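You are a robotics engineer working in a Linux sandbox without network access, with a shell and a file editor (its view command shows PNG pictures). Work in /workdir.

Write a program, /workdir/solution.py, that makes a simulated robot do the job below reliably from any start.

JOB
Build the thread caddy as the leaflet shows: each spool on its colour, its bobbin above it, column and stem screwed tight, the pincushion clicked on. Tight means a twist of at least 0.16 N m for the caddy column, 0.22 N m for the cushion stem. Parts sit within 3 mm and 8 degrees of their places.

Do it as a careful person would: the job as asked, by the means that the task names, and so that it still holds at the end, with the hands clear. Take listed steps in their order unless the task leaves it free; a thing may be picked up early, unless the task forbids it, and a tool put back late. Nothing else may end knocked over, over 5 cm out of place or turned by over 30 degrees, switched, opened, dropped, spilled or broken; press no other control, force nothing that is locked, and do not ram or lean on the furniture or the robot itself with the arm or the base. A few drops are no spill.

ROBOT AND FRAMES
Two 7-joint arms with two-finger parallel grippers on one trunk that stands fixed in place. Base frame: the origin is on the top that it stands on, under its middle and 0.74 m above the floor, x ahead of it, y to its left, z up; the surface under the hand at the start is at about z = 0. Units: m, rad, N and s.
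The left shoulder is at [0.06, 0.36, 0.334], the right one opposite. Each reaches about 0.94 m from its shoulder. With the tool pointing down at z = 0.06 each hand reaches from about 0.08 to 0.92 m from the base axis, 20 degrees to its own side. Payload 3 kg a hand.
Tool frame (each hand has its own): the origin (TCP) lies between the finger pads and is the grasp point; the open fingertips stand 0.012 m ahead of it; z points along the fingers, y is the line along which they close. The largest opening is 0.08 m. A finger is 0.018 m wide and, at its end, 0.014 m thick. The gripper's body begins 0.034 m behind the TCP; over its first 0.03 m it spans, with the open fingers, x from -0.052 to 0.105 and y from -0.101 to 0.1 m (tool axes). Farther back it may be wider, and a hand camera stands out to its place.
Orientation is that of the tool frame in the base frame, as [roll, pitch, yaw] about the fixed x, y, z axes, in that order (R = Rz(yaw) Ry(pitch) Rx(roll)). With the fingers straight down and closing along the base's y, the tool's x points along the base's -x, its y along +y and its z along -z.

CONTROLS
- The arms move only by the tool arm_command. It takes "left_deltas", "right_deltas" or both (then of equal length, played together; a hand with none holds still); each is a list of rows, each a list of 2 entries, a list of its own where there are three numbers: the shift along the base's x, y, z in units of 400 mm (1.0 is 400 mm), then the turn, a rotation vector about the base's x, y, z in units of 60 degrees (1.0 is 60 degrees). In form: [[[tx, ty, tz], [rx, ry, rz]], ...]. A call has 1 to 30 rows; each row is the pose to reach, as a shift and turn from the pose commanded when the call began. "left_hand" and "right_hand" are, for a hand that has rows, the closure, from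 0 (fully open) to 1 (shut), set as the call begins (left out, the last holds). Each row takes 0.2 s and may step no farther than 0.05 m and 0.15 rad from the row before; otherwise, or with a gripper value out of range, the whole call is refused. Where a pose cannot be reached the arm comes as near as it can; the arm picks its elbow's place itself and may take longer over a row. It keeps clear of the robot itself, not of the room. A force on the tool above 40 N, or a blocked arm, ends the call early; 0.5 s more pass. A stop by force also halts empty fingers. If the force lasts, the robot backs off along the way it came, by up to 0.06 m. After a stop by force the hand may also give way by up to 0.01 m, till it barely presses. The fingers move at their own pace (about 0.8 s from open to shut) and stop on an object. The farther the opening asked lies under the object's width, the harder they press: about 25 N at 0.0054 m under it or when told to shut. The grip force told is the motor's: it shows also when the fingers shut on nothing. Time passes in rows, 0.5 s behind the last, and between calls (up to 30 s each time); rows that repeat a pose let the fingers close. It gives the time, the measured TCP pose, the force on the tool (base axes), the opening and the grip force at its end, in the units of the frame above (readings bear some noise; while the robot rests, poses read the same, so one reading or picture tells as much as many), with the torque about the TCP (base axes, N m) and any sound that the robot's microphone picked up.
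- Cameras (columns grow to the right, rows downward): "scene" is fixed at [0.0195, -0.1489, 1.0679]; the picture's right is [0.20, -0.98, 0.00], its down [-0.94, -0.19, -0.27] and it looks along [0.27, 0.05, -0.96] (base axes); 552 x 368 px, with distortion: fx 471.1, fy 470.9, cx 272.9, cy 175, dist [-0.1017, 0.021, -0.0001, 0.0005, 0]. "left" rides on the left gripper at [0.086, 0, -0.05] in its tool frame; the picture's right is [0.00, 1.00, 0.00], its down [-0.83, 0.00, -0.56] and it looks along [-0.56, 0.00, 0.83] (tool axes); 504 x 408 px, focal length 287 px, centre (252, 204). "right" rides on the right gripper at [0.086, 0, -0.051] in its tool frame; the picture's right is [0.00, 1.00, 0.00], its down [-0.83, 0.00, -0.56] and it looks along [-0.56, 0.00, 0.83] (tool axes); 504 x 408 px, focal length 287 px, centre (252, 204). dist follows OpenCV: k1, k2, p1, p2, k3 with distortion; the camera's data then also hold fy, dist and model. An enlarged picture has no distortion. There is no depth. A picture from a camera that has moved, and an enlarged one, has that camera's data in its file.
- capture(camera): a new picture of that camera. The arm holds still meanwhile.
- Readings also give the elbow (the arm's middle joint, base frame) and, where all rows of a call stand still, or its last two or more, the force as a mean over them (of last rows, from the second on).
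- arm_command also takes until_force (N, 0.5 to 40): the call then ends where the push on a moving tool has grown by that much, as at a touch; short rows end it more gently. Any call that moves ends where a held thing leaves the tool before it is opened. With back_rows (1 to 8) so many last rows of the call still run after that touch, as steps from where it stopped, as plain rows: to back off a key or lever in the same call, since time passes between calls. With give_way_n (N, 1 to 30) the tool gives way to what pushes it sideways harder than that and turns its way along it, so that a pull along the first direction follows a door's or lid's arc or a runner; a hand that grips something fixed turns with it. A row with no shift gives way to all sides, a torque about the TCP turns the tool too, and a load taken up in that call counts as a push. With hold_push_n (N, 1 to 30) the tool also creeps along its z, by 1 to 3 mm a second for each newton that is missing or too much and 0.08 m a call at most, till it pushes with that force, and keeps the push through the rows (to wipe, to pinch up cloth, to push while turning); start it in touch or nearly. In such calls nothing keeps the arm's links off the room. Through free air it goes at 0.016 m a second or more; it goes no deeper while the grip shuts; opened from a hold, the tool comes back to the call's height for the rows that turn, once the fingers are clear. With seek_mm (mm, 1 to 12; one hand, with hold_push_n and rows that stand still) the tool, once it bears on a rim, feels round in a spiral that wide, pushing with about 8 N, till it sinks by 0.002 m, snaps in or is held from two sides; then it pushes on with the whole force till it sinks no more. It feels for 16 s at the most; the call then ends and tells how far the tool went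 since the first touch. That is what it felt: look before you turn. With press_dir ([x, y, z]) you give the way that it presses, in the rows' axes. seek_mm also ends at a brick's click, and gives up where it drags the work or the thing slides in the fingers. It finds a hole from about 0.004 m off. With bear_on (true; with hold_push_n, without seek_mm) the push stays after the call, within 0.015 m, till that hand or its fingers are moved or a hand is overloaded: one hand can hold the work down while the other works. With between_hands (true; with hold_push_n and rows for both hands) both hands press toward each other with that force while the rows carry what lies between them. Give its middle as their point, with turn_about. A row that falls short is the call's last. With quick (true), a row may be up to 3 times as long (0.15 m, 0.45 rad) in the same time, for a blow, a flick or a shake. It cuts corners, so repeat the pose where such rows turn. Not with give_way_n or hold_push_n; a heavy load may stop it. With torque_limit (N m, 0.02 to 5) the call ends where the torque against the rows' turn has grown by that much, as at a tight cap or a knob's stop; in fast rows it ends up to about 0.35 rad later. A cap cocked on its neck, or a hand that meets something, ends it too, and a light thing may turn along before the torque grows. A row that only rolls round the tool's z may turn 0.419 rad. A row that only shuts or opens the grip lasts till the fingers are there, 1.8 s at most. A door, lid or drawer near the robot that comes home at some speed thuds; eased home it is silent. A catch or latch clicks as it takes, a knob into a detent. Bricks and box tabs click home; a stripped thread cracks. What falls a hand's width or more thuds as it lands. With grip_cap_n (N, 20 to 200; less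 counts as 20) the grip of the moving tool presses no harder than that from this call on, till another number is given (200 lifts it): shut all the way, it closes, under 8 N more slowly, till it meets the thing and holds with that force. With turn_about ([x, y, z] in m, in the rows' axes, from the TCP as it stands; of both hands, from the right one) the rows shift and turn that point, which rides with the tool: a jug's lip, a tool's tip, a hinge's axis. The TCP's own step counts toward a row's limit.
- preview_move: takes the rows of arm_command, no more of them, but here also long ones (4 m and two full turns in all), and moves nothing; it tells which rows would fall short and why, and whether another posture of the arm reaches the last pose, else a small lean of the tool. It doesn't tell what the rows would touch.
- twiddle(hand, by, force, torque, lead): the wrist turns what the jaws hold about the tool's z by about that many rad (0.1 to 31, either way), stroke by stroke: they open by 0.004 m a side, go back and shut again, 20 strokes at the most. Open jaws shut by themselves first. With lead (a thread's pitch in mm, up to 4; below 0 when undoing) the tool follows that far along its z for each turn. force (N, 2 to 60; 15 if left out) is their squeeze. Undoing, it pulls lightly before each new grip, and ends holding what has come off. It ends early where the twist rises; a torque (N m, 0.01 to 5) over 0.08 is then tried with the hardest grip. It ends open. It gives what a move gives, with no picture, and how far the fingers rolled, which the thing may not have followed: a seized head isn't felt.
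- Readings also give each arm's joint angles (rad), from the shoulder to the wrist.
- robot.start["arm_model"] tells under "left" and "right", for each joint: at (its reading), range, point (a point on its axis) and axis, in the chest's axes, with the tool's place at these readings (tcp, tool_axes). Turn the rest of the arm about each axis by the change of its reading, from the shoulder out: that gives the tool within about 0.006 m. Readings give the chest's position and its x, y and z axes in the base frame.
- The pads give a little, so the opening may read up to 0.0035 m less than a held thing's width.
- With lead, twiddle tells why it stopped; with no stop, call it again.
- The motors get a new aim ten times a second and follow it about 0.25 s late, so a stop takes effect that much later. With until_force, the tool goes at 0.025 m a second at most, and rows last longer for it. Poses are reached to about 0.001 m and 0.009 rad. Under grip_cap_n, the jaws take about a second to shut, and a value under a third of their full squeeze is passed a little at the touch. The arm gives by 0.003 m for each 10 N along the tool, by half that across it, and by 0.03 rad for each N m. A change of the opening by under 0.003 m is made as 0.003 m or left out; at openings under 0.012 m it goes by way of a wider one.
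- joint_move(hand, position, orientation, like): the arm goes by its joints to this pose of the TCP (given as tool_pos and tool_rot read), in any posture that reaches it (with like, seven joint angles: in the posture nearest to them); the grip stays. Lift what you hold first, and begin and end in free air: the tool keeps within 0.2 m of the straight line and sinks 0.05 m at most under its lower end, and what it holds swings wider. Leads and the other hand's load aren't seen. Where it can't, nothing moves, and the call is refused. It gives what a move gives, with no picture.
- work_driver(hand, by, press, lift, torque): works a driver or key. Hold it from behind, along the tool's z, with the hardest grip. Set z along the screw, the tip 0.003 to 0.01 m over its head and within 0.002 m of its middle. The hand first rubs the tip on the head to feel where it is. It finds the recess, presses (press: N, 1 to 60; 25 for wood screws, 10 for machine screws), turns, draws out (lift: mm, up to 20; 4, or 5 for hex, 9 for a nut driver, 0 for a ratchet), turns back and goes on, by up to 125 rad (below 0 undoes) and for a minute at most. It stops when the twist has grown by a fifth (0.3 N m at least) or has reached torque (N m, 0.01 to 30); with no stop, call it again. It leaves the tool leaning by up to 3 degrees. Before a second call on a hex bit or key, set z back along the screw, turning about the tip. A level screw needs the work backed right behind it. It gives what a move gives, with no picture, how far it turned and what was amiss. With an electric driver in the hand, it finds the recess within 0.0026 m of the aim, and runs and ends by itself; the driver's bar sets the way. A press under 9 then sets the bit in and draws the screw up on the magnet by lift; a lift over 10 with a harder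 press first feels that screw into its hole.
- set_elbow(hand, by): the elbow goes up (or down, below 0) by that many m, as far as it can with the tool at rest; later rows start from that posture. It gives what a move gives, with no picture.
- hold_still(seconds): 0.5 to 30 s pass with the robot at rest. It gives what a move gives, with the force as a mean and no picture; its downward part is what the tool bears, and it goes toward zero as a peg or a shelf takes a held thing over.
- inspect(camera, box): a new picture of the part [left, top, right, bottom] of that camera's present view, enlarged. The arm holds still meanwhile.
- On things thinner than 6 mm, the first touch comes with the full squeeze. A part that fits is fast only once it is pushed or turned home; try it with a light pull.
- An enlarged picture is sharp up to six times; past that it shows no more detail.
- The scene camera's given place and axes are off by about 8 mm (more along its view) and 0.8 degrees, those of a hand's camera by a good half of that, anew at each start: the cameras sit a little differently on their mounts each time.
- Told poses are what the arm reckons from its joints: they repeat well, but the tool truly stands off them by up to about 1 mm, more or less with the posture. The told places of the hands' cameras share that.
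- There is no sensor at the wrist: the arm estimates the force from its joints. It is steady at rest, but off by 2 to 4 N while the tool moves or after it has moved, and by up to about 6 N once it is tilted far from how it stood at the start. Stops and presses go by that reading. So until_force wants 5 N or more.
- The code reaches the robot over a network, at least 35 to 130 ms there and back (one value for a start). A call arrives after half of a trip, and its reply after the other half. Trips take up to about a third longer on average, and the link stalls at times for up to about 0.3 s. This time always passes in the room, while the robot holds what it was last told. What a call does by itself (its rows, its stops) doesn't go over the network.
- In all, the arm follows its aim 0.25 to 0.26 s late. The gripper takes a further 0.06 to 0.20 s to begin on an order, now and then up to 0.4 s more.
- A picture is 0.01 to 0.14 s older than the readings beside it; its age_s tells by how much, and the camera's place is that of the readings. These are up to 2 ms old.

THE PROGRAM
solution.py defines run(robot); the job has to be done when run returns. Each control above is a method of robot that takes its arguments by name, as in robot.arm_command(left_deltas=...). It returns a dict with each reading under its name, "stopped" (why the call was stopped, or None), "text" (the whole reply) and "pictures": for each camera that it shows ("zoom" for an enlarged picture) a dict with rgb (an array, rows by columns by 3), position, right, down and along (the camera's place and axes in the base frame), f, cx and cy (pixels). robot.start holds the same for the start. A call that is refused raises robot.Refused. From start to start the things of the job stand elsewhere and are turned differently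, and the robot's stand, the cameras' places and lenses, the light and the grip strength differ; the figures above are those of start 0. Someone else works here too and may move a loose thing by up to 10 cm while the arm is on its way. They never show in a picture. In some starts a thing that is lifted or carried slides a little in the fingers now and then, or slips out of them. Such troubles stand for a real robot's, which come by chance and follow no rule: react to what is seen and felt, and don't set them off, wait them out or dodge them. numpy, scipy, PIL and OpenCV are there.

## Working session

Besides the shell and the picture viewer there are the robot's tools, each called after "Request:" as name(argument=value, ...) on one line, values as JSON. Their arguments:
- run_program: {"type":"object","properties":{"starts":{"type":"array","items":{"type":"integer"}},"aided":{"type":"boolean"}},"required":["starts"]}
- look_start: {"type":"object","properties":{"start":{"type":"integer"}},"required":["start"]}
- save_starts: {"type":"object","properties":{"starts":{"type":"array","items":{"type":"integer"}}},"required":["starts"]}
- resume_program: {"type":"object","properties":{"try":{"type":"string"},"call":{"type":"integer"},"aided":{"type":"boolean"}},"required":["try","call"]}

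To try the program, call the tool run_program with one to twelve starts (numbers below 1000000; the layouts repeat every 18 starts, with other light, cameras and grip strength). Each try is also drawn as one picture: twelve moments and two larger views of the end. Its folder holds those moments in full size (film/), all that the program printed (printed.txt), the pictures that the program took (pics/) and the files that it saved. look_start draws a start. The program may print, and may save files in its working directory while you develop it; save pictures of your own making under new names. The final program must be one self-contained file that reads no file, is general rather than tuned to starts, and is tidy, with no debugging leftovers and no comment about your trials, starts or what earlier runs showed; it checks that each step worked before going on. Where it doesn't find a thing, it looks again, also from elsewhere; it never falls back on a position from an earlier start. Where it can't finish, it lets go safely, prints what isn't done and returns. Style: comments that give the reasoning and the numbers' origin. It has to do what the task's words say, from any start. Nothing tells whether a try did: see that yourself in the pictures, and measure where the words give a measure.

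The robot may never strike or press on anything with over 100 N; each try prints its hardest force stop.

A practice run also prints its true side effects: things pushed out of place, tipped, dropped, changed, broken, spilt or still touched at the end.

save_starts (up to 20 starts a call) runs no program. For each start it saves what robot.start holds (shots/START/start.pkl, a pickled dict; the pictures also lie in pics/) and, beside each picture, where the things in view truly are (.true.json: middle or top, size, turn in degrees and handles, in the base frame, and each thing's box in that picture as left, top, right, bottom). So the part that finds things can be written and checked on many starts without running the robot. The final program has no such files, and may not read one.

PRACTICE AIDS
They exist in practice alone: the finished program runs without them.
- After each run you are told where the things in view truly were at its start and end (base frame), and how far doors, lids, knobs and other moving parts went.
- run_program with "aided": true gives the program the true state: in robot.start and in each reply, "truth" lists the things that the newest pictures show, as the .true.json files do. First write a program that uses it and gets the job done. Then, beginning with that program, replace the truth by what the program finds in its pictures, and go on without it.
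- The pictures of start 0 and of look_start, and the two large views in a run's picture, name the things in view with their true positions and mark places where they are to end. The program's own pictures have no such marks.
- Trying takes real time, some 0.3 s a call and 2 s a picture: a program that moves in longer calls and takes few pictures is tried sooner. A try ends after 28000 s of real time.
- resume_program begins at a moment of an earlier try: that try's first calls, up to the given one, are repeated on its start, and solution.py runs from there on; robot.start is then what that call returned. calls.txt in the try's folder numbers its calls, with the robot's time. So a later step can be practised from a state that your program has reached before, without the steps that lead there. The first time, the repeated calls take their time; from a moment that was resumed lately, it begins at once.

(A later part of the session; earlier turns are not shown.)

View /workdir/tmp/a.png

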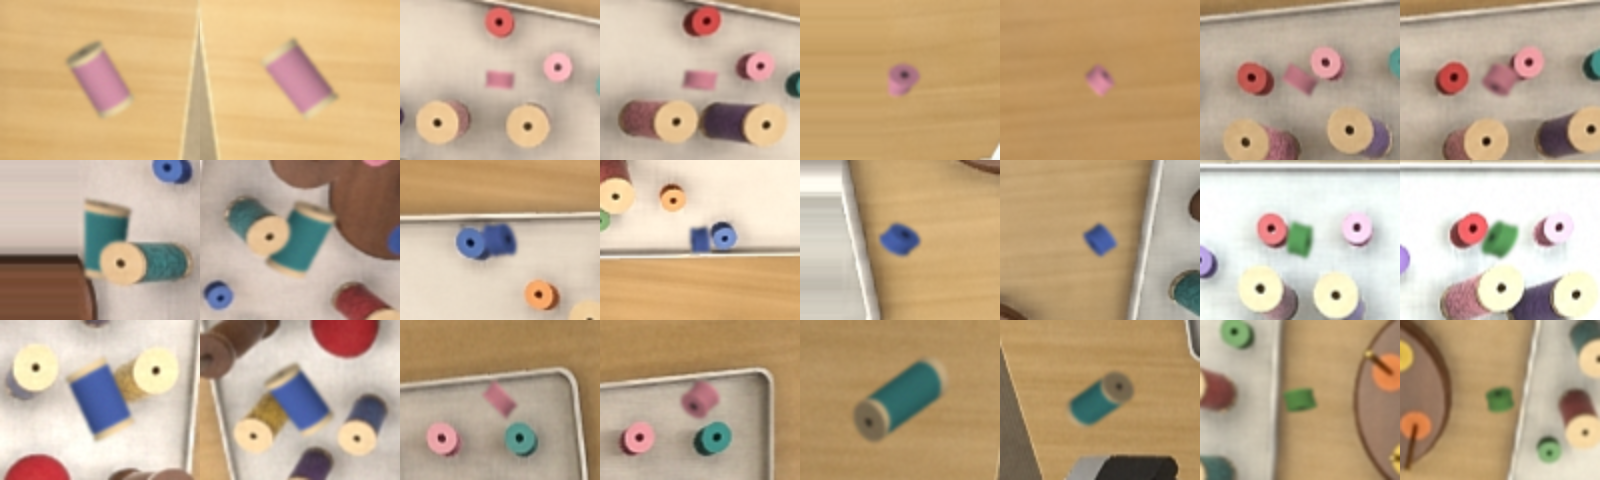

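```bash
cd /workdir; md5sum solution.py tmp/final_run44.py; wc -l solution.py; ls src; cat src/30_find.py
```

```text
ddaed9964a9cacfac45c572c525cac58  solution.py
ddaed9964a9cacfac45c572c525cac58  tmp/final_run44.py
2188 solution.py
00_head.py
10_shapes.py
20_view.py
30_find.py
40_chain.py
50_scene.py
60_arm.py
70_plan.py
75_look.py
80_job.py
# ---------------------------------------------------------------- finding things

OVEREXPOSED = 250  # of 255
TILT_BONUS = 0.08  # a fit that is free to tilt can gain this much agreement by chance


def search(view, part, rests):
    """Hints (score, pose) where the part may rest in one of these attitudes, the best
    first. The picture is laid flat on the level of the part's top outline, where that
    outline has the same shape everywhere, and is correlated with it."""
    level = rests[0](part.middle if rests[0].lies else part.face * Z)[2]
    height = view.eye[2] - level
    size = max(0.5 * MM, 0.9 * height / view.f, part.radius / 45)
    corners = view.on_level(CORNERS[:4, 1:] * view.size, level)[:, :2]
    low = np.maximum(corners.min(0), view.eye[:2] - 1.4 * height)
    shape = ((np.minimum(corners.max(0), view.eye[:2] + 1.4 * height) - low) / size).astype(int)
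    if shape.min() < 8:
        return []
    lens = np.array([[view.f, 0, view.centre[0]], [0, view.f, view.centre[1]], [0, 0, 1]])
    warp = lens @ view.camera.R.T @ np.c_[size * X, size * Y, np.r_[low, level] - view.eye]
    smooth = cv2.GaussianBlur(view.log, (0, 0), max(0.1, 0.5 * size * view.f / height - 0.4))
    flat = cv2.warpPerspective(smooth, warp, tuple(shape), flags=cv2.INTER_LINEAR | cv2.WARP_INVERSE_MAP,
                               borderValue=(np.nan,) * 3)
    field, scores = np.nan_to_num(edge_field(flat)), []
    for rest in rests:
        points, tangents = part.edges(rest, 10 * Z, size / 2)
        on_level = np.abs(rest(points)[:, 2] - level) < 3.5 * MM
        points, tangents = rest(points[on_level])[:, :2], unit((tangents[on_level] @ rest.R.T)[:, :2])
        n = int(np.abs(points).max() / size) + 2
        cell = np.round(points / size).astype(int) + n
        stencil = np.zeros((2 * n + 1, 2 * n + 1, 2), np.float32)
        np.add.at(stencil, (cell[:, 1], cell[:, 0]), -doubled(tangents) / len(points))
        scores.append(cv2.matchTemplate(np.pad(field, ((n, n), (n, n), (0, 0))), stencil, cv2.TM_CCORR))
    best, which = np.max(scores, 0), np.argmax(scores, 0)
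    apart = np.ones((int(part.radius / size) | 1,) * 2)
    peaks = np.argwhere((best == cv2.dilate(best, apart)) & (best > 0.2))
    if rests[0].lies:
        # Rims and the wood's grain have straight sides too, but no body between them that is unlike both neighbours.
        across = np.array([np.cross(Z, rest.axis)[:2] for rest in rests])
        beside = 1.9 * part.radius / size * across[which[tuple(peaks.T)]]
        body, *sides = sample(cv2.blur(np.nan_to_num(flat), (5, 5)), [peaks[:, ::-1] + k * beside for k in (0, -1, 1)])
        peaks = peaks[norm(sides - body).min(0) > 0.35]
    peaks = peaks[np.argsort(-best[tuple(peaks.T)])[:60]]
    return [(best[i, j], rests[which[i, j]].shifted(np.r_[low + size * np.array([j, i]), 0])) for i, j in peaks]


def support(views, part, pose, others):
    """The agreement of the better half of the views that show enough of the part."""
    scores = np.array([agreement(v, part, pose, others) for v in views])
    scores = np.sort(scores[scores != 0])[::-1]
    return scores[:len(scores) // 2 + 1].mean() if len(scores) else 0.0


def confirm(views, part, pose, others):
    """Refines a rough pose in all the views that show it; gives its support and the pose."""
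    showing = [v for v in views if v.shows(pose(part.middle)[None])[0]]
    near = [o for o in others if norm(o.pose.p - pose.p) < 0.2]
    pose = fit(showing, part, pose, [4 * MM, 4 * MM, 2 * MM, 0, 0, 0.15], near, window=3 * MM)
    return support(showing, part, pose, near), pose


def find(views, part, rests, others, count=1, possible=lambda point: True):
    """The best borne-out poses (support, pose) of things of this shape, at possible places clear of the others."""
    def hints(view):
        for score, pose in search(view, part, rests):
            middle = pose(part.middle)
            if possible(middle) and not any(o.covers(middle) for o in others):
                if not pose.lies or view.shows(middle[None], others)[0]:
                    yield score, pose

    clusters, likeliest = [], [hint for view in views for hint in itertools.islice(hints(view), 2 * count + 4)]
    for score, pose in sorted(likeliest, key=lambda hint: -hint[0]):
        near = [c for c in clusters if norm(c[1](part.middle) - pose(part.middle)) < part.radius / 2]
        if near:
            near[0][0] += score
        else:
            clusters.append([score, pose])
    found = []
    for _, pose in sorted(clusters, key=lambda c: -c[0])[:count + 5]:
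        found.append(confirm(views, part, pose, others))
    found.sort(key=lambda f: -f[0])
    middles = [pose(part.middle) for _, pose in found]
    return [f for i, f in enumerate(found) if all(norm(middles[i] - m) > part.radius for m in middles[:i])][:count]


def upright(yaws=(0,), z=0.002):
    return [Pose(z * Z, spin(Z, yaw)) for yaw in yaws]


def standing(part):
    return upright(np.radians(np.arange(0, 120, 8)) if part.keyed else (0,))


def fallen(part):
    """The ways in which it can lie on its side. It rests on its two widest
    rings, so the stem's cap lifts its axis by 8 degrees."""
    if part.kind in ("tier", "cushion"):
        return []
    slope, yaws = (0.14 if part.kind == "stem" else 0.0), np.radians(np.arange(0, 180 if part.colour else 360, 10))
    poses = [Pose(0 * Z, spin(Z, yaw) @ spin(Y, np.pi / 2 - slope)) for yaw in yaws]
    return [resting(part, pose.shifted(-pose(part.middle)), 0.002) for pose in poses]


def resting(part, pose, level):
    return pose.shifted((level - pose(part.skin)[:, 2].min()) * Z)


def darkness(view, others):
    """From -1 to 1 for each pixel: whether it lies on a slim dark body that is none of the others. From afar
    the column and the stem are at most 35 px wide, and their wood is 0.5 darker than the table on the log scale."""
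    dark = np.minimum(cv2.morphologyEx(view.log[..., 1], cv2.MORPH_BLACKHAT, np.ones((45, 45))) / 0.25 - 1, 1)
    for other in others:
        cv2.fillConvexPoly(dark, cv2.convexHull(view.project(other.pose(other.skin)).astype(np.int32)), 0)
    return cv2.GaussianBlur(dark, (0, 0), 5)


def dark_rods(views, part, places, others, possible):
    """A column or stem that leans on something has no level outline to search for. These are three rough
    poses for it: lines that rise from one of the places, at any slope, and look dark in all views."""
    def dark(points):
        return sum(sample(image, view.project(points)) * view.shows(points) for view, image in zip(views, images))

    images, rods = [darkness(view, others) for view in views], []
    ends = np.array(list(itertools.islice(filter(possible, places[np.argsort(-dark(places))]), 150)))
    angles = np.radians(np.arange(0, 360, 7.5))
    axes = np.array([spin(Z, yaw) @ spin(Y, np.pi / 2 - slope) for yaw in angles for slope in angles[:9]])
    # Six points lie on its wood, from 6 mm inside its ends, and one more lies past each end.
    before, *wood, after = (dark(ends[:, None] + k / 5 * (part.face - 0.012) * axes[:, :, 2]) for k in range(-1, 7))
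    scores = sum(wood) - before - after
    for i in np.argsort(-scores.max(1)):
        pose = Pose(ends[i], axes[scores[i].argmax()]) * Pose(-0.006 * Z)
        if all(norm(pose(part.face / 2 * Z) - rod(part.face / 2 * Z)) > 0.06 for rod in rods):
            rods.append(pose)
    return rods[:3]


def confirm_rod(views, part, pose, others):
    """Refines such a pose by the part's edges, with either end down; gives its support and the pose.
    It may be 25 degrees off, so it is searched round twice, each time by up to 14 degrees and 12 mm."""
    showing, centre = [v for v in views if v.shows(pose(part.middle)[None])[0]], part.face / 2 * Z
    turns = [turn(by) @ spin(X, end) for by in lattice(0.25, 0.08 * X, 0.08 * Y) for end in (0, np.pi)]
    shifts = lattice(0.0125, 2 * MM * X, 2 * MM * Y)
    for _ in range(2 if showing else 0):
        guesses = [resting(part, pose * Pose(centre, R) * Pose(-centre), 0.003) for R in turns]
        merits = np.array([sum(evidence(view, part, guess, shifts, ()) for view in showing) for guess in guesses])
        i, j = np.unravel_index(merits.argmax(), merits.shape)
        pose = fit(showing, part, guesses[i].shifted(shifts[j]), [3 * MM] * 3 + [0.1] * 3, others, window=3 * MM)
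    return support(showing, part, pose, others) - TILT_BONUS, pose


def typical(rgb):
    """The median of these colours, each scaled so that its brightness drops out; None if there are none."""
    return np.median(rgb / (rgb.max(1, keepdims=True) + 1), 0) if len(rgb) else None


def white_of(views, points):
    """How one camera sees a white surface. Points much darker than most are covered by something."""
    rgb = np.vstack([view.colours(points[view.shows(points)]) for view in views])
    bare = (rgb.max(1) < OVEREXPOSED) & (rgb.min(1) > 0.75 * np.median(np.r_[0, rgb.min(1)]))
    return typical(rgb[bare]) if bare.sum() >= 30 else np.ones(3)


def tint(views, whites, points, normals, others=(), sure=False):
    """The typical colour at points of a surface, against each camera's white, from the views that face them well
    enough. Overexposure turns orange to yellow and pink to lilac, so such pixels are a last resort, and never sure."""
    rgb, sound = [np.zeros((0, 3))], []
    for view in views:
        facing = points[dot(unit(view.eye - points), normals) > 0.3]
        colours = view.colours(facing[view.shows(facing, others)])
        rgb.append(colours / whites[view.hand])
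        sound.extend(colours.max(1) < OVEREXPOSED)
    rgb = np.vstack(rgb)
    return typical(rgb[sound]) if sum(sound) >= 8 else None if sure else typical(rgb)


def thread_tint(views, whites, part, others, sure=False):
    """A spool shows its colour only on its side; a bobbin's ends have it too."""
    heights = (0.5,) if part.kind == "bobbin" else (0.32, 0.44, 0.56, 0.68)
    points = np.vstack([circle(part.radius - 0.6 * MM, h * part.length) for h in heights])
    normals = unit(points * [1, 1, 0])
    if part.kind == "bobbin":
        points = np.vstack([points, *(circle(6.7 * MM, h, 16) for h in (0, part.length))])
        normals = np.vstack([normals, np.repeat([-Z, Z], 16, 0)])
    return tint(views, whites, part.pose(points), normals @ part.pose.R.T, others, sure)


def unlike(rgb, colour):
    """How unlike a tint is to a colour, in squared scatters; sheen scatters the saturation by 0.08.
    It is capped at 7 scatters, so that one stray tint can't shift others to their neighbours' names."""
    if rgb is None:
        return 0.0
    chroma, (hue, scatter, saturation) = rgb @ np.exp(2j * np.pi / 3 * np.arange(3)), COLOURS[colour]
    off = (np.angle(chroma, deg=True) - hue + 180) % 360 - 180
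    return min(np.hypot(off / scatter, (abs(chroma) - saturation) / 0.08), 7) ** 2


def by_dots(views, whites, pose, pegs):
    """A base or tier fits its outline at several turns; the dots' colours tell the right one."""
    tints = [tint(views, whites, pose(at + circle(8 * MM, 0)), Z) for at in pegs.values()]
    misfit = [sum(map(unlike, tints[k:] + tints[:k], pegs)) for k in range(len(pegs))]
    return pose * Pose(0 * Z, spin(Z, 2 * np.pi * np.argmin(misfit) / len(pegs)))


def calibrate(views, base):
    """The error of a hand camera's mount, from its pictures of the base: the shift
    and turn for which they all show the base in one place. Also gives that place."""
    sightings = []
    for view in views:
        for score, pose in search(view, base, [Pose(0 * Z, base.pose.R)])[:1]:
            if score > 0.45 and norm(pose.p - base.pose.p) < 0.04:
                pose = fit([view], base, pose, [0.01, 0.01, 0.01, 0.02, 0.02, 0.05], window=3 * MM)
                if agreement(view, base, pose) > 0.55:
                    sightings.append((view, match(view, base, pose, 0.5 * MM)))

    def errors(x):
        # A view is good to a thousandth of its distance; the task gives the mounts' errors as 5 mm and 0.5 degrees.
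        pose = base.pose.nudged(np.r_[x[6:9], 0, 0, x[9]])
        for view, _ in sightings:
            view.set_mount(x[:6])
        seen = [misses(view, pose, m) * np.sqrt(6 / len(m[0])) / (0.001 * norm(view.told.p - base.pose.p))
                for view, m in sightings]
        return np.concatenate([*seen, x[:3] / (5 * MM), x[3:6] / 0.009, [pose.p[2] / (0.5 * MM)]])

    x = least_squares(errors, np.zeros(10), x_scale=1e-3).x
    for view in views:
        view.set_mount(x[:6])
    return x[:6], base.pose.nudged(np.r_[x[6:9], 0, 0, x[9]])
```

```bash
cd /workdir/dev; cat v2.py; cat v3.py; cat v1.py; cat w1.py
```

```text
# bench of lying spools and bobbins, with cached hints
from v1 import *
import colorsys
def paint(v,part,pose,others,thread,cream):
    pts=part.solids[0].skin(.4*MM); w=pose(pts); n=unit(pts*[1,1,0])@pose.R.T
    cap=np.min(np.abs(pts[:,2:]-np.array([0,part.length])),1)<1e-5; n[cap]=np.sign(pts[cap,2:]-.005)*pose.axis
    f=dot(n,v.eye-w)>0; pts,w,n=pts[f],w[f],n[f]
    s=v.shows(w,[o for o in others if norm((o.pose.p-pose(part.middle))[:2])<.1+o.radius])
    if not s.any(): return v
    pts,w,n=pts[s],w[s],n[s]; e=5.5*MM if part.kind=='spool' else MM; end=(pts[:,2:]<e)|(pts[:,2:]>part.length-e)
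    c=np.where(end,cream if part.kind=='spool' else thread*1.3,thread)*(0.6+0.4*n[:,2:])*np.where(norm(pts[:,:2])<3*MM,.3,1)[:,None]
    o=np.argsort(-norm(w-v.eye)); px=((v.project(w[o])+.5)*2).astype(int)
    big=cv2.resize(v.rgb,None,fx=2,fy=2,interpolation=cv2.INTER_NEAREST).astype(np.float32); m=np.zeros(big.shape[:2],np.float32); big[px[:,1],px[:,0]]=c[o]; m[px[:,1],px[:,0]]=1
    sm=cv2.GaussianBlur(cv2.resize(big,None,fx=.5,fy=.5,interpolation=cv2.INTER_AREA),(0,0),.8); m=cv2.dilate(cv2.resize(m,None,fx=.5,fy=.5,interpolation=cv2.INTER_AREA),np.ones((3,3)))>0
    v=copy.copy(v); v.rgb=np.where(m[...,None],np.clip(sm+np.random.randn(*sm.shape)*2,0,255),v.rgb).astype(np.uint8)
    v.log=cv2.GaussianBlur(np.log(v.rgb.astype(np.float32)+25),(0,0),1.0); v._field=None; return v
TH=dict(red=(.65,.25,.3),orange=(.9,.6,.4),yellow=(.8,.8,.4),green=(.38,.65,.45),teal=(.25,.62,.8),blue=(.3,.45,1.0),purple=(.48,.38,.9),pink=(.9,.68,1.0))
def case(i):
    if i<4:
        sc,V,M=cache(44,125); part=upto(sc,'green spool')
        return sc,full(44,125,M,*((227,251),(273,294),(319,336),(658,680))[i]),part,Pose((.603,-.0569,.0145),spin(Y,np.pi/2))*Pose(-part.middle)
    rng=np.random.default_rng(i); sc,V,M=cached(*K[i%24]); old=rng.choice([p for p in sc.things() if p.kind==('spool','spool','bobbin')[i%3]]); part=old.at(None); balls=sc.balls()
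    while True:
        at=old.pose.p+np.r_[rng.normal(0,.035,2),0] if i%2 else sc.base.pose.p+np.r_[rng.uniform(-.15,.33),rng.uniform(-.45,.5),0]
        pose=sc.grounded(part,Pose(at,spin(Z,rng.uniform(0,7))@spin(Y,np.pi/2))*Pose(-part.middle))
        if gap_between(as_balls(pose(part.skin)),balls)>3*MM and sc.in_the_open(at) and not any(o.covers(at) for o in sc.things()): break
    q=np.vstack([p.pose(circle(.009,.05)) for p in sc.things() if p.kind=='spool']); cream={h:np.median(np.vstack([v.colours(q[v.shows(q)]) for v in V if v.hand==h]),0) for h in HANDS}
    return sc,[paint(v,part,pose,sc.things(),cream[v.hand]*TH[part.colour],cream[v.hand]) for v in V],part,pose
def load(i):
    f=f'../tmp/lie{i}.pkl'
    if not os.path.exists(f):
        c=case(i)
        for v in c[1]: v.hints=search(v,c[2],fallen(c[2]))
        pickle.dump(c,open(f,'wb'))
    return pickle.load(open(f,'rb'))
if __name__=='__main__':
    import time
    src=open(sys.argv[2] if len(sys.argv)>2 else '../src/30_find.py').read(); exec(src[src.index('def support'):src.index('def upright')]); _s=search
    out=[];T=0
    for i in eval(sys.argv[1]):
        search=_s; sc,V,part,true=load(i); search=lambda v,*a:v.hints; t=time.time()
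        F=[f for f in find(V,part,fallen(part),sc.things(),4,sc.in_the_open) if f[0]>.2]; T+=time.time()-t
        r=[(k,s) for k,(s,p) in enumerate(F) if norm(p(part.middle)-true(part.middle))<8*MM and abs(p.axis@true.axis)>.96]
        out.append(f'{i}{part.kind[0]}:'+(f'{r[0][0]}/{r[0][1]:.2f}' if r else f'MISS({part.colour},v{sum(v.shows(true(part.middle)[None],sc.things())[0] for v in V)},true {confirm(V,part,true,sc.things())[0]:.2f})'))
    print(*out,'| t %.1f'%(T/len(out)))
from v2 import *
ims=[]
for i in eval(sys.argv[1]):
    sc,V,part,true=load(i); T=sc.things(); print(i,part.name,true(part.middle)*1000,end=': ')
    W=[v for v in V if v.shows(true(part.middle)[None],T)[0]]
    for v in W:
        H=[(s,p) for s,p in v.hints if sc.in_the_open(p(part.middle)) and not any(o.covers(p(part.middle)) for o in T) and v.shows(p(part.middle)[None],T)[0]]
        print([f'#{k} {s:.2f} {norm(p(part.middle)-true(part.middle))*1e3:.0f}mm {np.degrees(np.arccos(min(1,abs(p.axis@true.axis)))):.0f}d' for k,(s,p) in enumerate(H) if norm(p(part.middle)-true(part.middle))<.012][:1],end=' ')
    print()
    for k in range(2):
        v=W[min(k,len(W)-1)]; c=v.project(true(part.middle)); ims.append(cv2.resize(cv2.getRectSubPix(v.rgb,(100,80),tuple(map(float,c))),None,fx=2,fy=2))
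grid(ims,8,scale=1)
from w1 import *
import os
def cache(run,st):
  if not os.path.exists(f'../tmp/state{st}.pkl'):
    sc,V,M=usurvey(run,st)
    pickle.dump(dict(mounts=[M[h] for h in HANDS],parts={p.name:(p.pose.p,p.pose.R,p.fitted) for p in sc.things()},trays=[(t.pose.p,t.pose.R) for t in sc.trays],fixed=sc.fixed),open(f'../tmp/state{st}.pkl','wb'))
  return cached(run,st)
def upto(sc,name):
    for p in sc.parts:
        if p.name==name: p.pose=None; return p
        p.pose,p.fitted=p.home,True
def full(run,st,M,a,b,gap=.06): return [uview(run,st,n,n.split('_')[1],M[n.split('_')[1]],gap) for n in names(run,st) if 'zoom' not in n and a<=int(n.split('_')[0])<=b]
if __name__=='__main__':
  sc,V,M=cache(44,125); part=upto(sc,'green spool')
  for n in ('220_zoom','693_zoom'):
   for h in HANDS:
    v=uview(44,125,n,h,M[h],.06); s,p=search(v,part,fallen(part))[0]; true=measure_level(v,part,p,.008,.001,[]); print(n,h,'%.2f'%s,true(part.middle)*1000,np.degrees(bearing(true.axis)),'agree %.2f'%agreement(v,part,true),'aimed',v.on_level(v.size/2,.0145)*1000)
  for a,b in ((227,251),(273,294),(319,336),(371,394),(658,680)):
    V=full(44,125,M,a,b); print(a,b)
    for v in V:
        if v.shows(true(part.middle)[None],sc.things())[0]:
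            H=[(s,p) for s,p in search(v,part,fallen(part)) if sc.in_the_open(p(part.middle)) and not any(o.covers(p(part.middle)) for o in sc.things()) and v.shows(p(part.middle)[None],sc.things())[0]]
            print('  ',v.hand,'agree %.2f'%agreement(v,part,true),[(i,round(float(s),2),round(norm(p(part.middle)-true(part.middle))*1e3),round(np.degrees(bearing(p.axis)))) for i,(s,p) in enumerate(H) if norm(p(part.middle)-true(part.middle))<.025],[round(float(s),2) for s,p in H[:12:3]])
    print('  found',[(round(float(s),2),round(norm(p(part.middle)-true(part.middle))*1e3)) for s,p in find(V,part,fallen(part),sc.things(),4,sc.in_the_open)],'true support %.2f'%confirm(V,part,true,sc.things())[0])
    if a==227: grid([v.rgb for v in V],4,scale=.95)
# ways of taking the white, judged by the scatter of the parts' tints
from u1 import *
def cached(run,st):
    D=pickle.load(open(f'../tmp/state{st}.pkl','rb')); N=[n for n in names(run,st) if not n.startswith('000')]
    V=[uview(run,st,n,n.split('_')[1],D['mounts'][HANDS.index(n.split('_')[1])]) for n in N[:8]]
    sc=Scene(FakeRobot(st%18).start)
    for p in [sc.base]+sc.parts:
        if p.name in D['parts']: p.pose=Pose(*D['parts'][p.name][:2])
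    sc.trays=[Part('tray').at(Pose(*t)) for t in D['trays']]; sc.fixed=D['fixed']; sc.table=sc.base.pose
    return sc,V,dict(zip(HANDS,D['mounts']))
K=[(38,s) for s in range(100,112)]+[(41,s) for s in range(112,124)]
if __name__=='__main__':
  tot={}
  for run,st in K:
    sc,V,M=cached(run,st)
    floors=np.reshape([t.pose(lattice(0.11,0.01*X,0.01*Y)+TRAY_FLOOR*Z) for t in sc.trays],(-1,3))
    for h in HANDS:
        W=[v for v in V if v.hand==h]; rgb=np.vstack([v.colours(floors[v.shows(floors)]) for v in W])
        nm=lambda a:np.median(a/(a.max(1,keepdims=True)+1),0)
        sound=rgb.max(1)<250; bare=np.vstack([v.colours(floors[v.shows(floors,sc.things())]) for v in W])
        ws={'all':nm(rgb),'sound':nm(rgb[sound]),'bare':nm(bare[bare.max(1)<250])}
        for k in (.7,.8): 
            m=sound&(rgb.min(1)>k*np.median(rgb.min(1))); ws[k]=nm(rgb[m])
        line=f'{st} {h:5} sound {sound.mean():.2f} n {m.sum():4}'
        for k,w in ws.items():
            s=[unlike(thread_tint(W,{h:w},p,sc.near(p.pose.p,p)),p.colour)**.5 for p in sc.things() if p.colour]
            tot.setdefault(k,[]).extend(s); line+=f' | {k} {w} {np.mean(s):.1f} {max(s):.1f}'
        if sound.mean()<.9: print(line)
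  for k,s in tot.items(): print(k,np.mean(s),np.percentile(s,[90,99,100]))
```

```bash
cd /workdir/src; cat 20_view.py; cat 50_scene.py
```

```text
# ---------------------------------------------------------------- measuring in pictures

class View:
    """A picture with the camera's pose, corrected by the hand's calibrated mount."""

    def __init__(self, picture, hand, tool, gap, mount):
        self.rgb, self.hand, self.tool, self.gap = picture["rgb"], hand, tool, gap
        self.f = picture["f"]
        self.centre = np.array([picture["cx"], picture["cy"]]) - 0.5  # pixel i is centred on i + 0.5
        self.size = np.array(self.rgb.shape[1::-1])
        axes = Rotation.from_matrix(np.c_[picture["right"], picture["down"], picture["along"]]).as_matrix()
        self.told = Pose(picture["position"], axes)
        self.set_mount(mount)
        # On a log scale an edge is as strong in shade as in the light.
        self.log = cv2.GaussianBlur(np.log(self.rgb.astype(np.float32) + 25), (0, 0), 1.0)
        self._field = None

    def set_mount(self, mount):
        self.camera = self.told * Pose(mount[:3], turn(mount[3:]))
        self.eye = self.camera.p

    def project(self, points):
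        q = self.camera.local(points)
        return self.centre + self.f * q[..., :2] / np.maximum(q[..., 2:], 1e-3)

    def ray(self, pixel):
        q = (np.asarray(pixel, float) - self.centre) / self.f
        return unit(np.concatenate([q, np.ones_like(q[..., :1])], -1) @ self.camera.R.T)

    def on_level(self, pixel, z):
        ray = self.ray(pixel)
        return self.eye + ray * (z - self.eye[2]) / np.minimum(ray[..., 2:], -1e-3)

    def pixel_size(self, points):
        return np.maximum(self.camera.local(points)[..., 2], 1e-3) / self.f

    def shows(self, points, others=()):
        """Which points lie in the picture and are covered by neither a finger nor one of the others."""
        pixel = self.project(points)
        seen = np.all((pixel > 4) & (pixel < self.size - 5), -1) & (self.camera.local(points)[..., 2] > 0.02)
        eye = self.tool.local(self.eye)
        ray = self.tool.local(points) - eye + 1e-9
        for low, high in finger_boxes(self.gap):
            a, b = (low - 1.5 * MM - eye) / ray, (high + 1.5 * MM - eye) / ray
            enter, leave = np.minimum(a, b).max(-1), np.maximum(a, b).min(-1)
            seen &= (enter > leave) | (enter > 1)
        for other in others:
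            seen[seen] = ~other.hides(points[seen], self.eye, other.pose, 0.8 * MM)
        return seen

    def colours(self, points):
        return sample(self.rgb, self.project(points)).astype(float)

    @property
    def field(self):
        if self._field is None:
            self._field = edge_field(self.log)
        return self._field


def sample(image, pixels):
    """Bilinear samples at an array of pixel places (column, row) of any shape."""
    flat = np.asarray(pixels, np.float32).reshape(-1, 2)
    width = int(np.sqrt(len(flat))) + 1  # remap takes no more than 32767 rows or columns
    rows = np.pad(flat, ((0, width - len(flat) % width), (0, 0))).reshape(-1, width, 2)
    out = cv2.remap(image, rows, None, cv2.INTER_LINEAR, borderMode=cv2.BORDER_REPLICATE)
    return out.reshape(-1, *image.shape[2:])[:len(flat)].reshape(*np.shape(pixels)[:-1], *image.shape[2:])


def edge_field(log):
    """Each pixel's edge direction as a doubled angle, of length 1 at a clear edge
    and 0 on a plain face. Texture averages out in it and contrast does not count."""
    gx, gy = (cv2.Sobel(log, -1, *order, ksize=3, scale=1 / 8) for order in ((1, 0), (0, 1)))
    xx, xy, yy = dot(gx, gx), dot(gx, gy), dot(gy, gy)
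    return np.dstack([xx - yy, 2 * xy]) / (xx + yy + 0.025 ** 2)[..., None]


def doubled(normals):
    return np.stack([normals[..., 0] ** 2 - normals[..., 1] ** 2, 2 * normals[..., 0] * normals[..., 1]], -1)


def outline(view, part, pose, others=()):
    """The part's edges that the view shows: points in the part, pixels, normals in the picture."""
    step = max(0.4 * MM, 3 * view.pixel_size(pose(np.outer((0, part.length), Z))).min())
    points, tangents = part.edges(pose, view.eye, step)
    seen = view.shows(pose(points), others)
    points, tangents = points[seen], tangents[seen]
    pixels = view.project(pose(points))
    along = unit(view.project(pose(points + 0.1 * MM * tangents)) - pixels)
    return points, pixels, along[:, ::-1] * [1, -1]


def agreement(view, part, pose, others=()):
    """How well the picture's edges bear out this pose: near 0 by chance, 0.5 to 0.9 if right."""
    _, pixels, normals = outline(view, part, pose, others)
    return dot(sample(view.field, pixels), doubled(normals)).mean() if len(pixels) >= 12 else 0.0


def evidence(view, part, pose, shifts, others):
    """For each shift of the pose, the agreement above chance summed along the outline.
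    Unlike the mean, it does not favour a pose that hides its faint edges."""
    points, pixels, normals = outline(view, part, pose, others)
    once = np.unique(np.round(pixels / 4), axis=0, return_index=True)[1]
    pixels = view.project(pose(points[once]) + shifts[:, None])
    return (dot(sample(view.field, pixels), doubled(normals[once])) - 0.2).sum(1)


def match(view, part, pose, window, others=()):
    """For each model point the nearest clear edge along its normal, within the window (m)."""
    points, pixels, normals = outline(view, part, pose, others)
    if not len(points):
        return points, pixels, normals
    reach = max(2.0, window / view.pixel_size(pose(points.mean(0))))
    offsets = np.arange(-np.ceil(reach) - 1, np.ceil(reach) + 1.1, 0.5)
    across = pixels[:, None] + offsets[:, None] * normals[:, None]
    along = normals[:, None, ::-1] * [1, -1]
    profile = sum(sample(view.log, across + k * along) for k in (-1, 0, 1)) / 3
    slope = norm(profile[:, 2:] - profile[:, :-2])
    before, here, after = slope[:, :-2], slope[:, 1:-1], slope[:, 2:]
    offsets = offsets[2:-2]
    merit = (here >= before) * (here > after) * here / (here + 0.04) * np.exp(-0.7 * (offsets / reach) ** 2)
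    row, best = np.arange(len(points)), merit.argmax(1)
    a, b, c = before[row, best], here[row, best], after[row, best]
    found = offsets[best] + 0.25 * (a - c) / np.minimum(a - 2 * b + c, -1e-9)
    good = merit[row, best] > 0.22
    return points[good], (pixels + found[:, None] * normals)[good], normals[good]


def misses(view, pose, matches):
    """Distances (m) between the model's edges and the picture's."""
    points, pixels, normals = matches
    return dot(view.project(pose(points)) - pixels, normals) * view.pixel_size(pose(points))


def fit(views, part, guess, spread, others=(), prior=None, axes=np.eye(3), window=1.5 * MM):
    """Refines a pose until the model's edges lie on the pictures'. spread gives,
    in the given axes, how far each shift and turn may be expected from prior."""
    prior = prior or guess
    scale = np.kron(np.eye(2), axes) * np.asarray(spread)
    pose = guess
    for width in np.geomspace(window, 0.4 * MM, 5):
        found = [match(v, part, pose, width, others) for v in views]
        count = sum(len(m[0]) for m in found)
        if count < 10:
            break
        for _ in range(3):
            error = np.concatenate([misses(v, pose, m) for v, m in zip(views, found)])
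            slopes = np.array([np.concatenate([misses(v, pose.nudged(1e-5 * e), m) for v, m in zip(views, found)])
                               - error for e in np.eye(6)]).T / 1e-5
            # Neighbouring points err alike, so all together count as 30 of 0.1 mm each.
            weight = 30 / count / (0.1 * MM) ** 2 / (1 + (error / (0.3 * width)) ** 2) ** 2
            off, J = prior.way_to(pose), slopes @ scale
            normal = J.T @ (weight[:, None] * J) + np.eye(6)
            pose = prior.nudged(scale @ np.linalg.solve(normal, J.T @ (weight * (slopes @ off - error))))
    return pose


def measure(view, part, expected, guesses, shifts, spread, others=(), axes=np.eye(3)):
    """The pose that the picture bears out best. Edges lie so close together that a fit can
    lock on the wrong ones, so it starts from the likeliest of all guesses and shifts."""
    rated = []
    for guess in guesses:
        merits = evidence(view, part, guess, shifts, others)
        rated.append((merits.max(), guess.shifted(shifts[merits.argmax()])))
    starts = [expected, *(pose for _, pose in sorted(rated, key=lambda r: -r[0])[:4])]
    poses = [fit([view], part, start, spread, others, expected, axes, 0.8 * MM) for start in starts]
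    # Seen from its side or end, a bobbin's rings coincide; the sum would reward a tilt that parts them.
    merits = [agreement(view, part, pose) if part.kind == "bobbin" and not others
              else evidence(view, part, pose, np.zeros((1, 3)), others)[0] for pose in poses]
    # In a close call, nothing has moved. Within 10 degrees of its axis a spool hardly shows its tilt,
    # and a wrong one that doubles the flange's edge can gain a fifth.
    end_on = part.kind == "spool" and unit(view.eye - expected(part.middle)) @ expected.axis > 0.985
    merits[0] *= 1.33 if end_on else 1.04
    return poses[np.argmax(merits)]


def lattice(reach, *steps):
    """All shifts that are whole numbers of these step vectors, each out to the reach."""
    counts = [np.arange(-(reach // norm(step)), reach // norm(step) + 1) for step in steps]
    return np.stack(np.meshgrid(*counts), -1).reshape(-1, len(steps)) @ np.array(steps)


# ---------------------------------------------------------------- what stands on the table

TRAY_FLOOR = 0.004
LARGE_FIRST = ("tier", "stem", "column", "cushion", "spool", "bobbin")  # a large part's detail can pass for a small one
FOUND = 0.5  # support; a part that is there has 0.55 to 0.9, a chance likeness seldom over 0.45
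# The robot's own fixed parts: its post with foot, cross bar and head, and the arms' pedestals.
POST = np.vstack([as_balls(Solid([(60, 0), (60, 70)]).skin(0.01)),
                  as_balls(np.linspace((-0.1, 0, 0.1), (0.06, 0, 0.1), 9), 0.04),
                  as_balls(np.linspace((-0.01, 0, 0.12), (-0.14, 0, 0.65), 19), 0.045),
                  as_balls(np.linspace((-0.2, 0, 0.75), (-0.05, 0, 0.85), 3), 0.13)])
PEDESTAL = np.vstack([as_balls(Solid([(78, 0), (78, 140), (62, 165), (62, 330)], at=(0.004, 0.006, 0)).skin(0.01)),
                      as_balls(np.array(list(itertools.product(np.linspace(-0.15, 0.01, 17), (-0.087, 0.087),
                                                               (0.008, 0.02)))), 0.008),
                      as_balls(np.linspace((-0.1, 0, 0.03), (-0.03, 0, 0.05), 5), 0.07)])
# Room that the hands leave free, in a tray's axes: behind the left one for the leaflet
# (A3, leaning back at 60 degrees), beside the right one for the heap of cloth.
LEAFLET_ROOM = np.array([(0.15 + 0.5 * s + max(0, s - 0.3), y, 0.87 * min(s, 0.3))
                         for s in np.arange(0, 0.4, 0.012) for y in np.arange(-0.26, 0.35, 0.015)])
CLOTH_ROOM = Solid([(125, 0), (115, 30), (65, 115)], at=(0.105, -0.28, 0)).skin(0.012)
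# In the axes of the base as it is laid out: the table's corners, the edge of the counter beyond it (20 mm
# higher), and the room of the machines on that. They are up to 0.35 m high and at its ends reach its edge.
TABLE = np.array([(-0.45, -0.68), (0.46, 0.58)])
COUNTER_EDGE = np.array([(x, y, 0.015) for x in (0.5, 0.52, 0.54) for y in np.arange(-0.8, 0.2, 0.02)])
MACHINE_ROOM = np.array([(x, y, z) for x in (0.62, 0.7, 0.85) for y in np.arange(-1.0, 0.7, 0.08)
                         for z in (0.05, 0.135, 0.22) if x > 0.65 or not -0.56 < y < 0.16])


class Scene:
    def __init__(self, start):
        self.base = Part("base")
        self.base.fitted = True
        column = Part("column", None, self.base, BASE_TOP * Z, 0.009)
        self.tier = Part("tier", None, column, COLUMN_TOP * Z, 0.034)
        stem = Part("stem", None, self.tier, HUB_TOP * Z, 0.008)
        cushion = Part("cushion", None, stem, CUSHION_SEAT * Z, 0.0065)

        def threads(anchor, pegs):
            return [Part(kind, colour, anchor, pegs[colour] + z * Z, PEG_LENGTH - z)
                    for kind, z in (("spool", 0), ("bobbin", SPOOL_LENGTH)) for colour in reversed(pegs)]

        self.parts = [column, *threads(self.base, LOWER), self.tier, stem, *threads(self.tier, UPPER), cushion]
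        self.trays, self.fixed = [], POST
        self.pedestals = np.vstack([PEDESTAL + np.r_[Chain(start, hand).shoulder[:2], 0, 0] for hand in HANDS])
        self.whites = dict.fromkeys(HANDS, np.ones(3))  # how each camera sees the trays; its colour cast stays the same
        self.table = None  # the base's pose in the first survey, from which the table is reckoned

    def things(self, but=None):
        return [p for p in (self.base, *self.parts) if p.pose is not None and p is not but]

    def near(self, point, but=None):
        """The things that could cover this point from a camera."""
        return [p for p in self.things(but) if norm((p.pose.p - point)[:2]) < 0.15 + p.radius]

    def balls(self, but=None):
        return np.vstack([self.fixed, *(as_balls(p.pose(p.skin)) for p in self.things(but) + self.trays)])

    def floor(self, point):
        inside = any(np.all(np.abs(t.pose.local(point)[:2]) < Rim.half) for t in self.trays)
        return TRAY_FLOOR if inside else 0.0

    def grounded(self, part, pose):
        """The pose, raised or lowered until the part's lowest point is on the table or a tray's floor."""
        return resting(part, pose, self.floor(min(pose(part.skin), key=lambda point: point[2])))

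    def in_the_open(self, point):
        """Whether the point is on the table, with nothing fixed around or above it."""
        at, fixed = self.table.local(point)[:2], np.vstack([self.fixed, self.pedestals])
        covered = norm((fixed[:, :3] - point)[:, :2]) < fixed[:, 3] + 8 * MM
        return np.all(at > TABLE[0]) and np.all(at < TABLE[1]) and not covered.any()

    @property
    def top_disc(self):
        return self.tier if self.tier.fitted else self.base

    @property
    def safe_level(self):
        """Hands travel above every loose part, since someone may have moved one."""
        if not self.table:
            return 0.29  # the leaflet is the tallest thing
        return max((p.skin[:, 2].max() for p in self.parts if not p.fitted), default=0.05)

    def assembly(self, piece):
        """A piece of the caddy with all that is fitted on it, as one part."""
        whole = piece.at(piece.pose)
        whole.solids = [solid.moved(piece.pose.local(p.pose(solid.at)))
                        for p in self.things() if p.fitted and p.rests_on(piece) for solid in p.solids]
        return whole

    def move_caddy(self, piece, pose):
        """Takes a new measure of one piece of the caddy. All of it shifts along; what rests on the piece turns too."""
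        old = piece.pose
        turned = spin(Z, bearing(pose.R[:, 0]) - bearing(old.R[:, 0]))
        for part in self.things():
            if part.fitted:
                R = turned if part.rests_on(piece) else np.eye(3)
                part.pose = Pose(pose.p + R @ (part.pose.p - old.p), R @ part.pose.R)

    def find_caddy(self, views):
        """Finds the caddy by its top disc, in the one view that shows it best: until the cameras are
        calibrated, views don't agree. If spools hide the dots, it is taken to have turned the least."""
        disc = self.top_disc
        disc.pose = disc.pose or Pose(0 * Z)
        pegs, whole = UPPER if disc is self.tier else LOWER, self.assembly(disc)
        turns = np.arange(-1, 1, 0.08) * np.pi / len(pegs)
        rests = upright(bearing(disc.pose.R[:, 0]) + turns, disc.pose.p[2])
        found = [(score * view.shows(pose(disc.skin)).mean(), pose, view)
                 for view in views for score, pose in find([view], whole, rests[::2], [])]
        _, pose, view = max(found, key=lambda f: f[0], default=(0, disc.pose, views[0]))
        pose = max((Pose(pose.p, rest.R) for rest in rests), key=lambda p: agreement(view, whole, p))
        score, pose = confirm([view], whole, pose, [])
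        if score < FOUND:
            raise Setback(f"the {disc.name} is not to be seen")
        if not any(p.fitted and p.colour and p.anchor is disc for p in self.parts):
            pose = by_dots(views, self.whites, pose, pegs)
        self.move_caddy(disc, Pose(at_height(pose.p, disc.pose.p[2]), pose.R))

    def check(self, views):
        """Measures the caddy and the loose parts again, and forgets the places of those that are gone."""
        disc = self.top_disc
        score, pose = confirm(views, self.assembly(disc), disc.pose, [p for p in self.things() if not p.fitted])
        if score > FOUND:
            self.move_caddy(disc, Pose(at_height(pose.p, disc.pose.p[2]), pose.R))
        else:
            self.find_caddy(views)
        for part in self.things():
            if not (part.fitted or part.on_pin):
                score, pose = confirm(views, part, part.pose, self.things(part))
                part.pose = Pose(at_height(pose.p, part.pose.p[2]), pose.R) if score > FOUND else None

    def find_parts(self, views):
        """Finds the parts as they are laid out, standing clear of each other. Doubtful ones get a close look later."""
        for kind in LARGE_FIRST:
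            wanted, others = [p for p in self.parts if p.kind == kind], self.things()
            found = find(views, wanted[0], standing(wanted[0]), others, len(wanted) + 1, self.in_the_open)
            # Plain round outlines need more support: a few other things have one like them.
            least = {"cushion": 0.75, "bobbin": 0.58}.get(kind, FOUND)
            self.assign(views, wanted, [pose for score, pose in found
                                        if score > least and not any(o.covers(pose.p, 6 * MM) for o in others)])

    def hunches(self, views, wanted):
        """Poses, standing, fallen or leaning, in which these parts of one kind may be; the likeliest first."""
        part, others = wanted[0], self.things()
        found = [f for rests in (standing(part), fallen(part)) if rests
                 for f in find(views, part, rests, others, len(wanted) + 3, self.in_the_open)]
        if part.kind in SCREWS and views:
            lower_ends = self.table(lattice(0.7, 4 * MM * X, 4 * MM * Y) + 0.02 * Z)
            found += [confirm_rod(views, part, rod, others)
                      for rod in dark_rods(views, part, lower_ends, others, self.in_the_open)]
        return [self.grounded(part, pose) for score, pose in sorted(found, key=lambda f: -f[0]) if score > 0.2]

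    def assign(self, views, wanted, poses):
        """Gives newly found poses to these missing parts of one kind."""
        for pose, part in zip(poses, wanted):
            pose = self.grounded(part, pose)
            part.pose = by_dots(views, self.whites, pose, UPPER) if part.keyed else pose
        if poses and wanted[0].colour:
            self.match_colours(views, wanted)

    def match_colours(self, views, wanted):
        """Takes the tints of the wanted parts that were found. Colours are told best side by side,
        so all loose ones of that kind then trade their records until the names fit the tints."""
        found = [p for p in wanted if p.pose]
        for part in found:
            part.tint = thread_tint(views, self.whites, part, self.near(part.pose.p, part))
        earlier = [p for p in self.things() if p.kind == found[0].kind and not (p.fitted or p.on_pin or p in found)]
        records, parts = [(p.pose, p.tint) for p in found + earlier], wanted + earlier
        for part in parts:
            part.pose = None
        for i, j in zip(*linear_sum_assignment([[unlike(seen, p.colour) for p in parts] for _, seen in records])):
            parts[j].pose, parts[j].tint = records[i]

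    def find_surroundings(self, views):
        """Finds the trays, fences off what stands around them, and takes their floors for white.
        The leaflet's print can pass for a tray, but only the trays flank the base."""
        self.table = self.base.pose
        self.fixed = np.vstack([POST, as_balls(self.table(COUNTER_EDGE), 0.015),
                                as_balls(self.table(MACHINE_ROOM), 0.15)])
        tray, yaw = Part("tray"), bearing(self.base.pose.R[:, 0])
        found = find(views, tray, upright(yaw + np.radians(np.arange(-25, 26, 2.5)), 0), [self.base], 4)
        for side, room in ((1, LEAFLET_ROOM), (-1, CLOTH_ROOM)):
            for score, pose in found:
                ahead, beside, _ = self.base.pose.local(pose.p)
                if score > 0.6 and abs(ahead) < 0.2 and 0.15 < side * beside < 0.45:
                    self.trays.append(tray.at(Pose(at_height(pose.p, 0), pose.R)))
                    self.fixed = np.vstack([self.fixed, as_balls(pose(room), 3 * MM)])
                    break
        floors = np.reshape([t.pose(lattice(0.11, 0.01 * X, 0.01 * Y) + TRAY_FLOOR * Z) for t in self.trays], (-1, 3))
        self.whites = {hand: white_of([v for v in views if v.hand == hand], floors) for hand in HANDS}
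```

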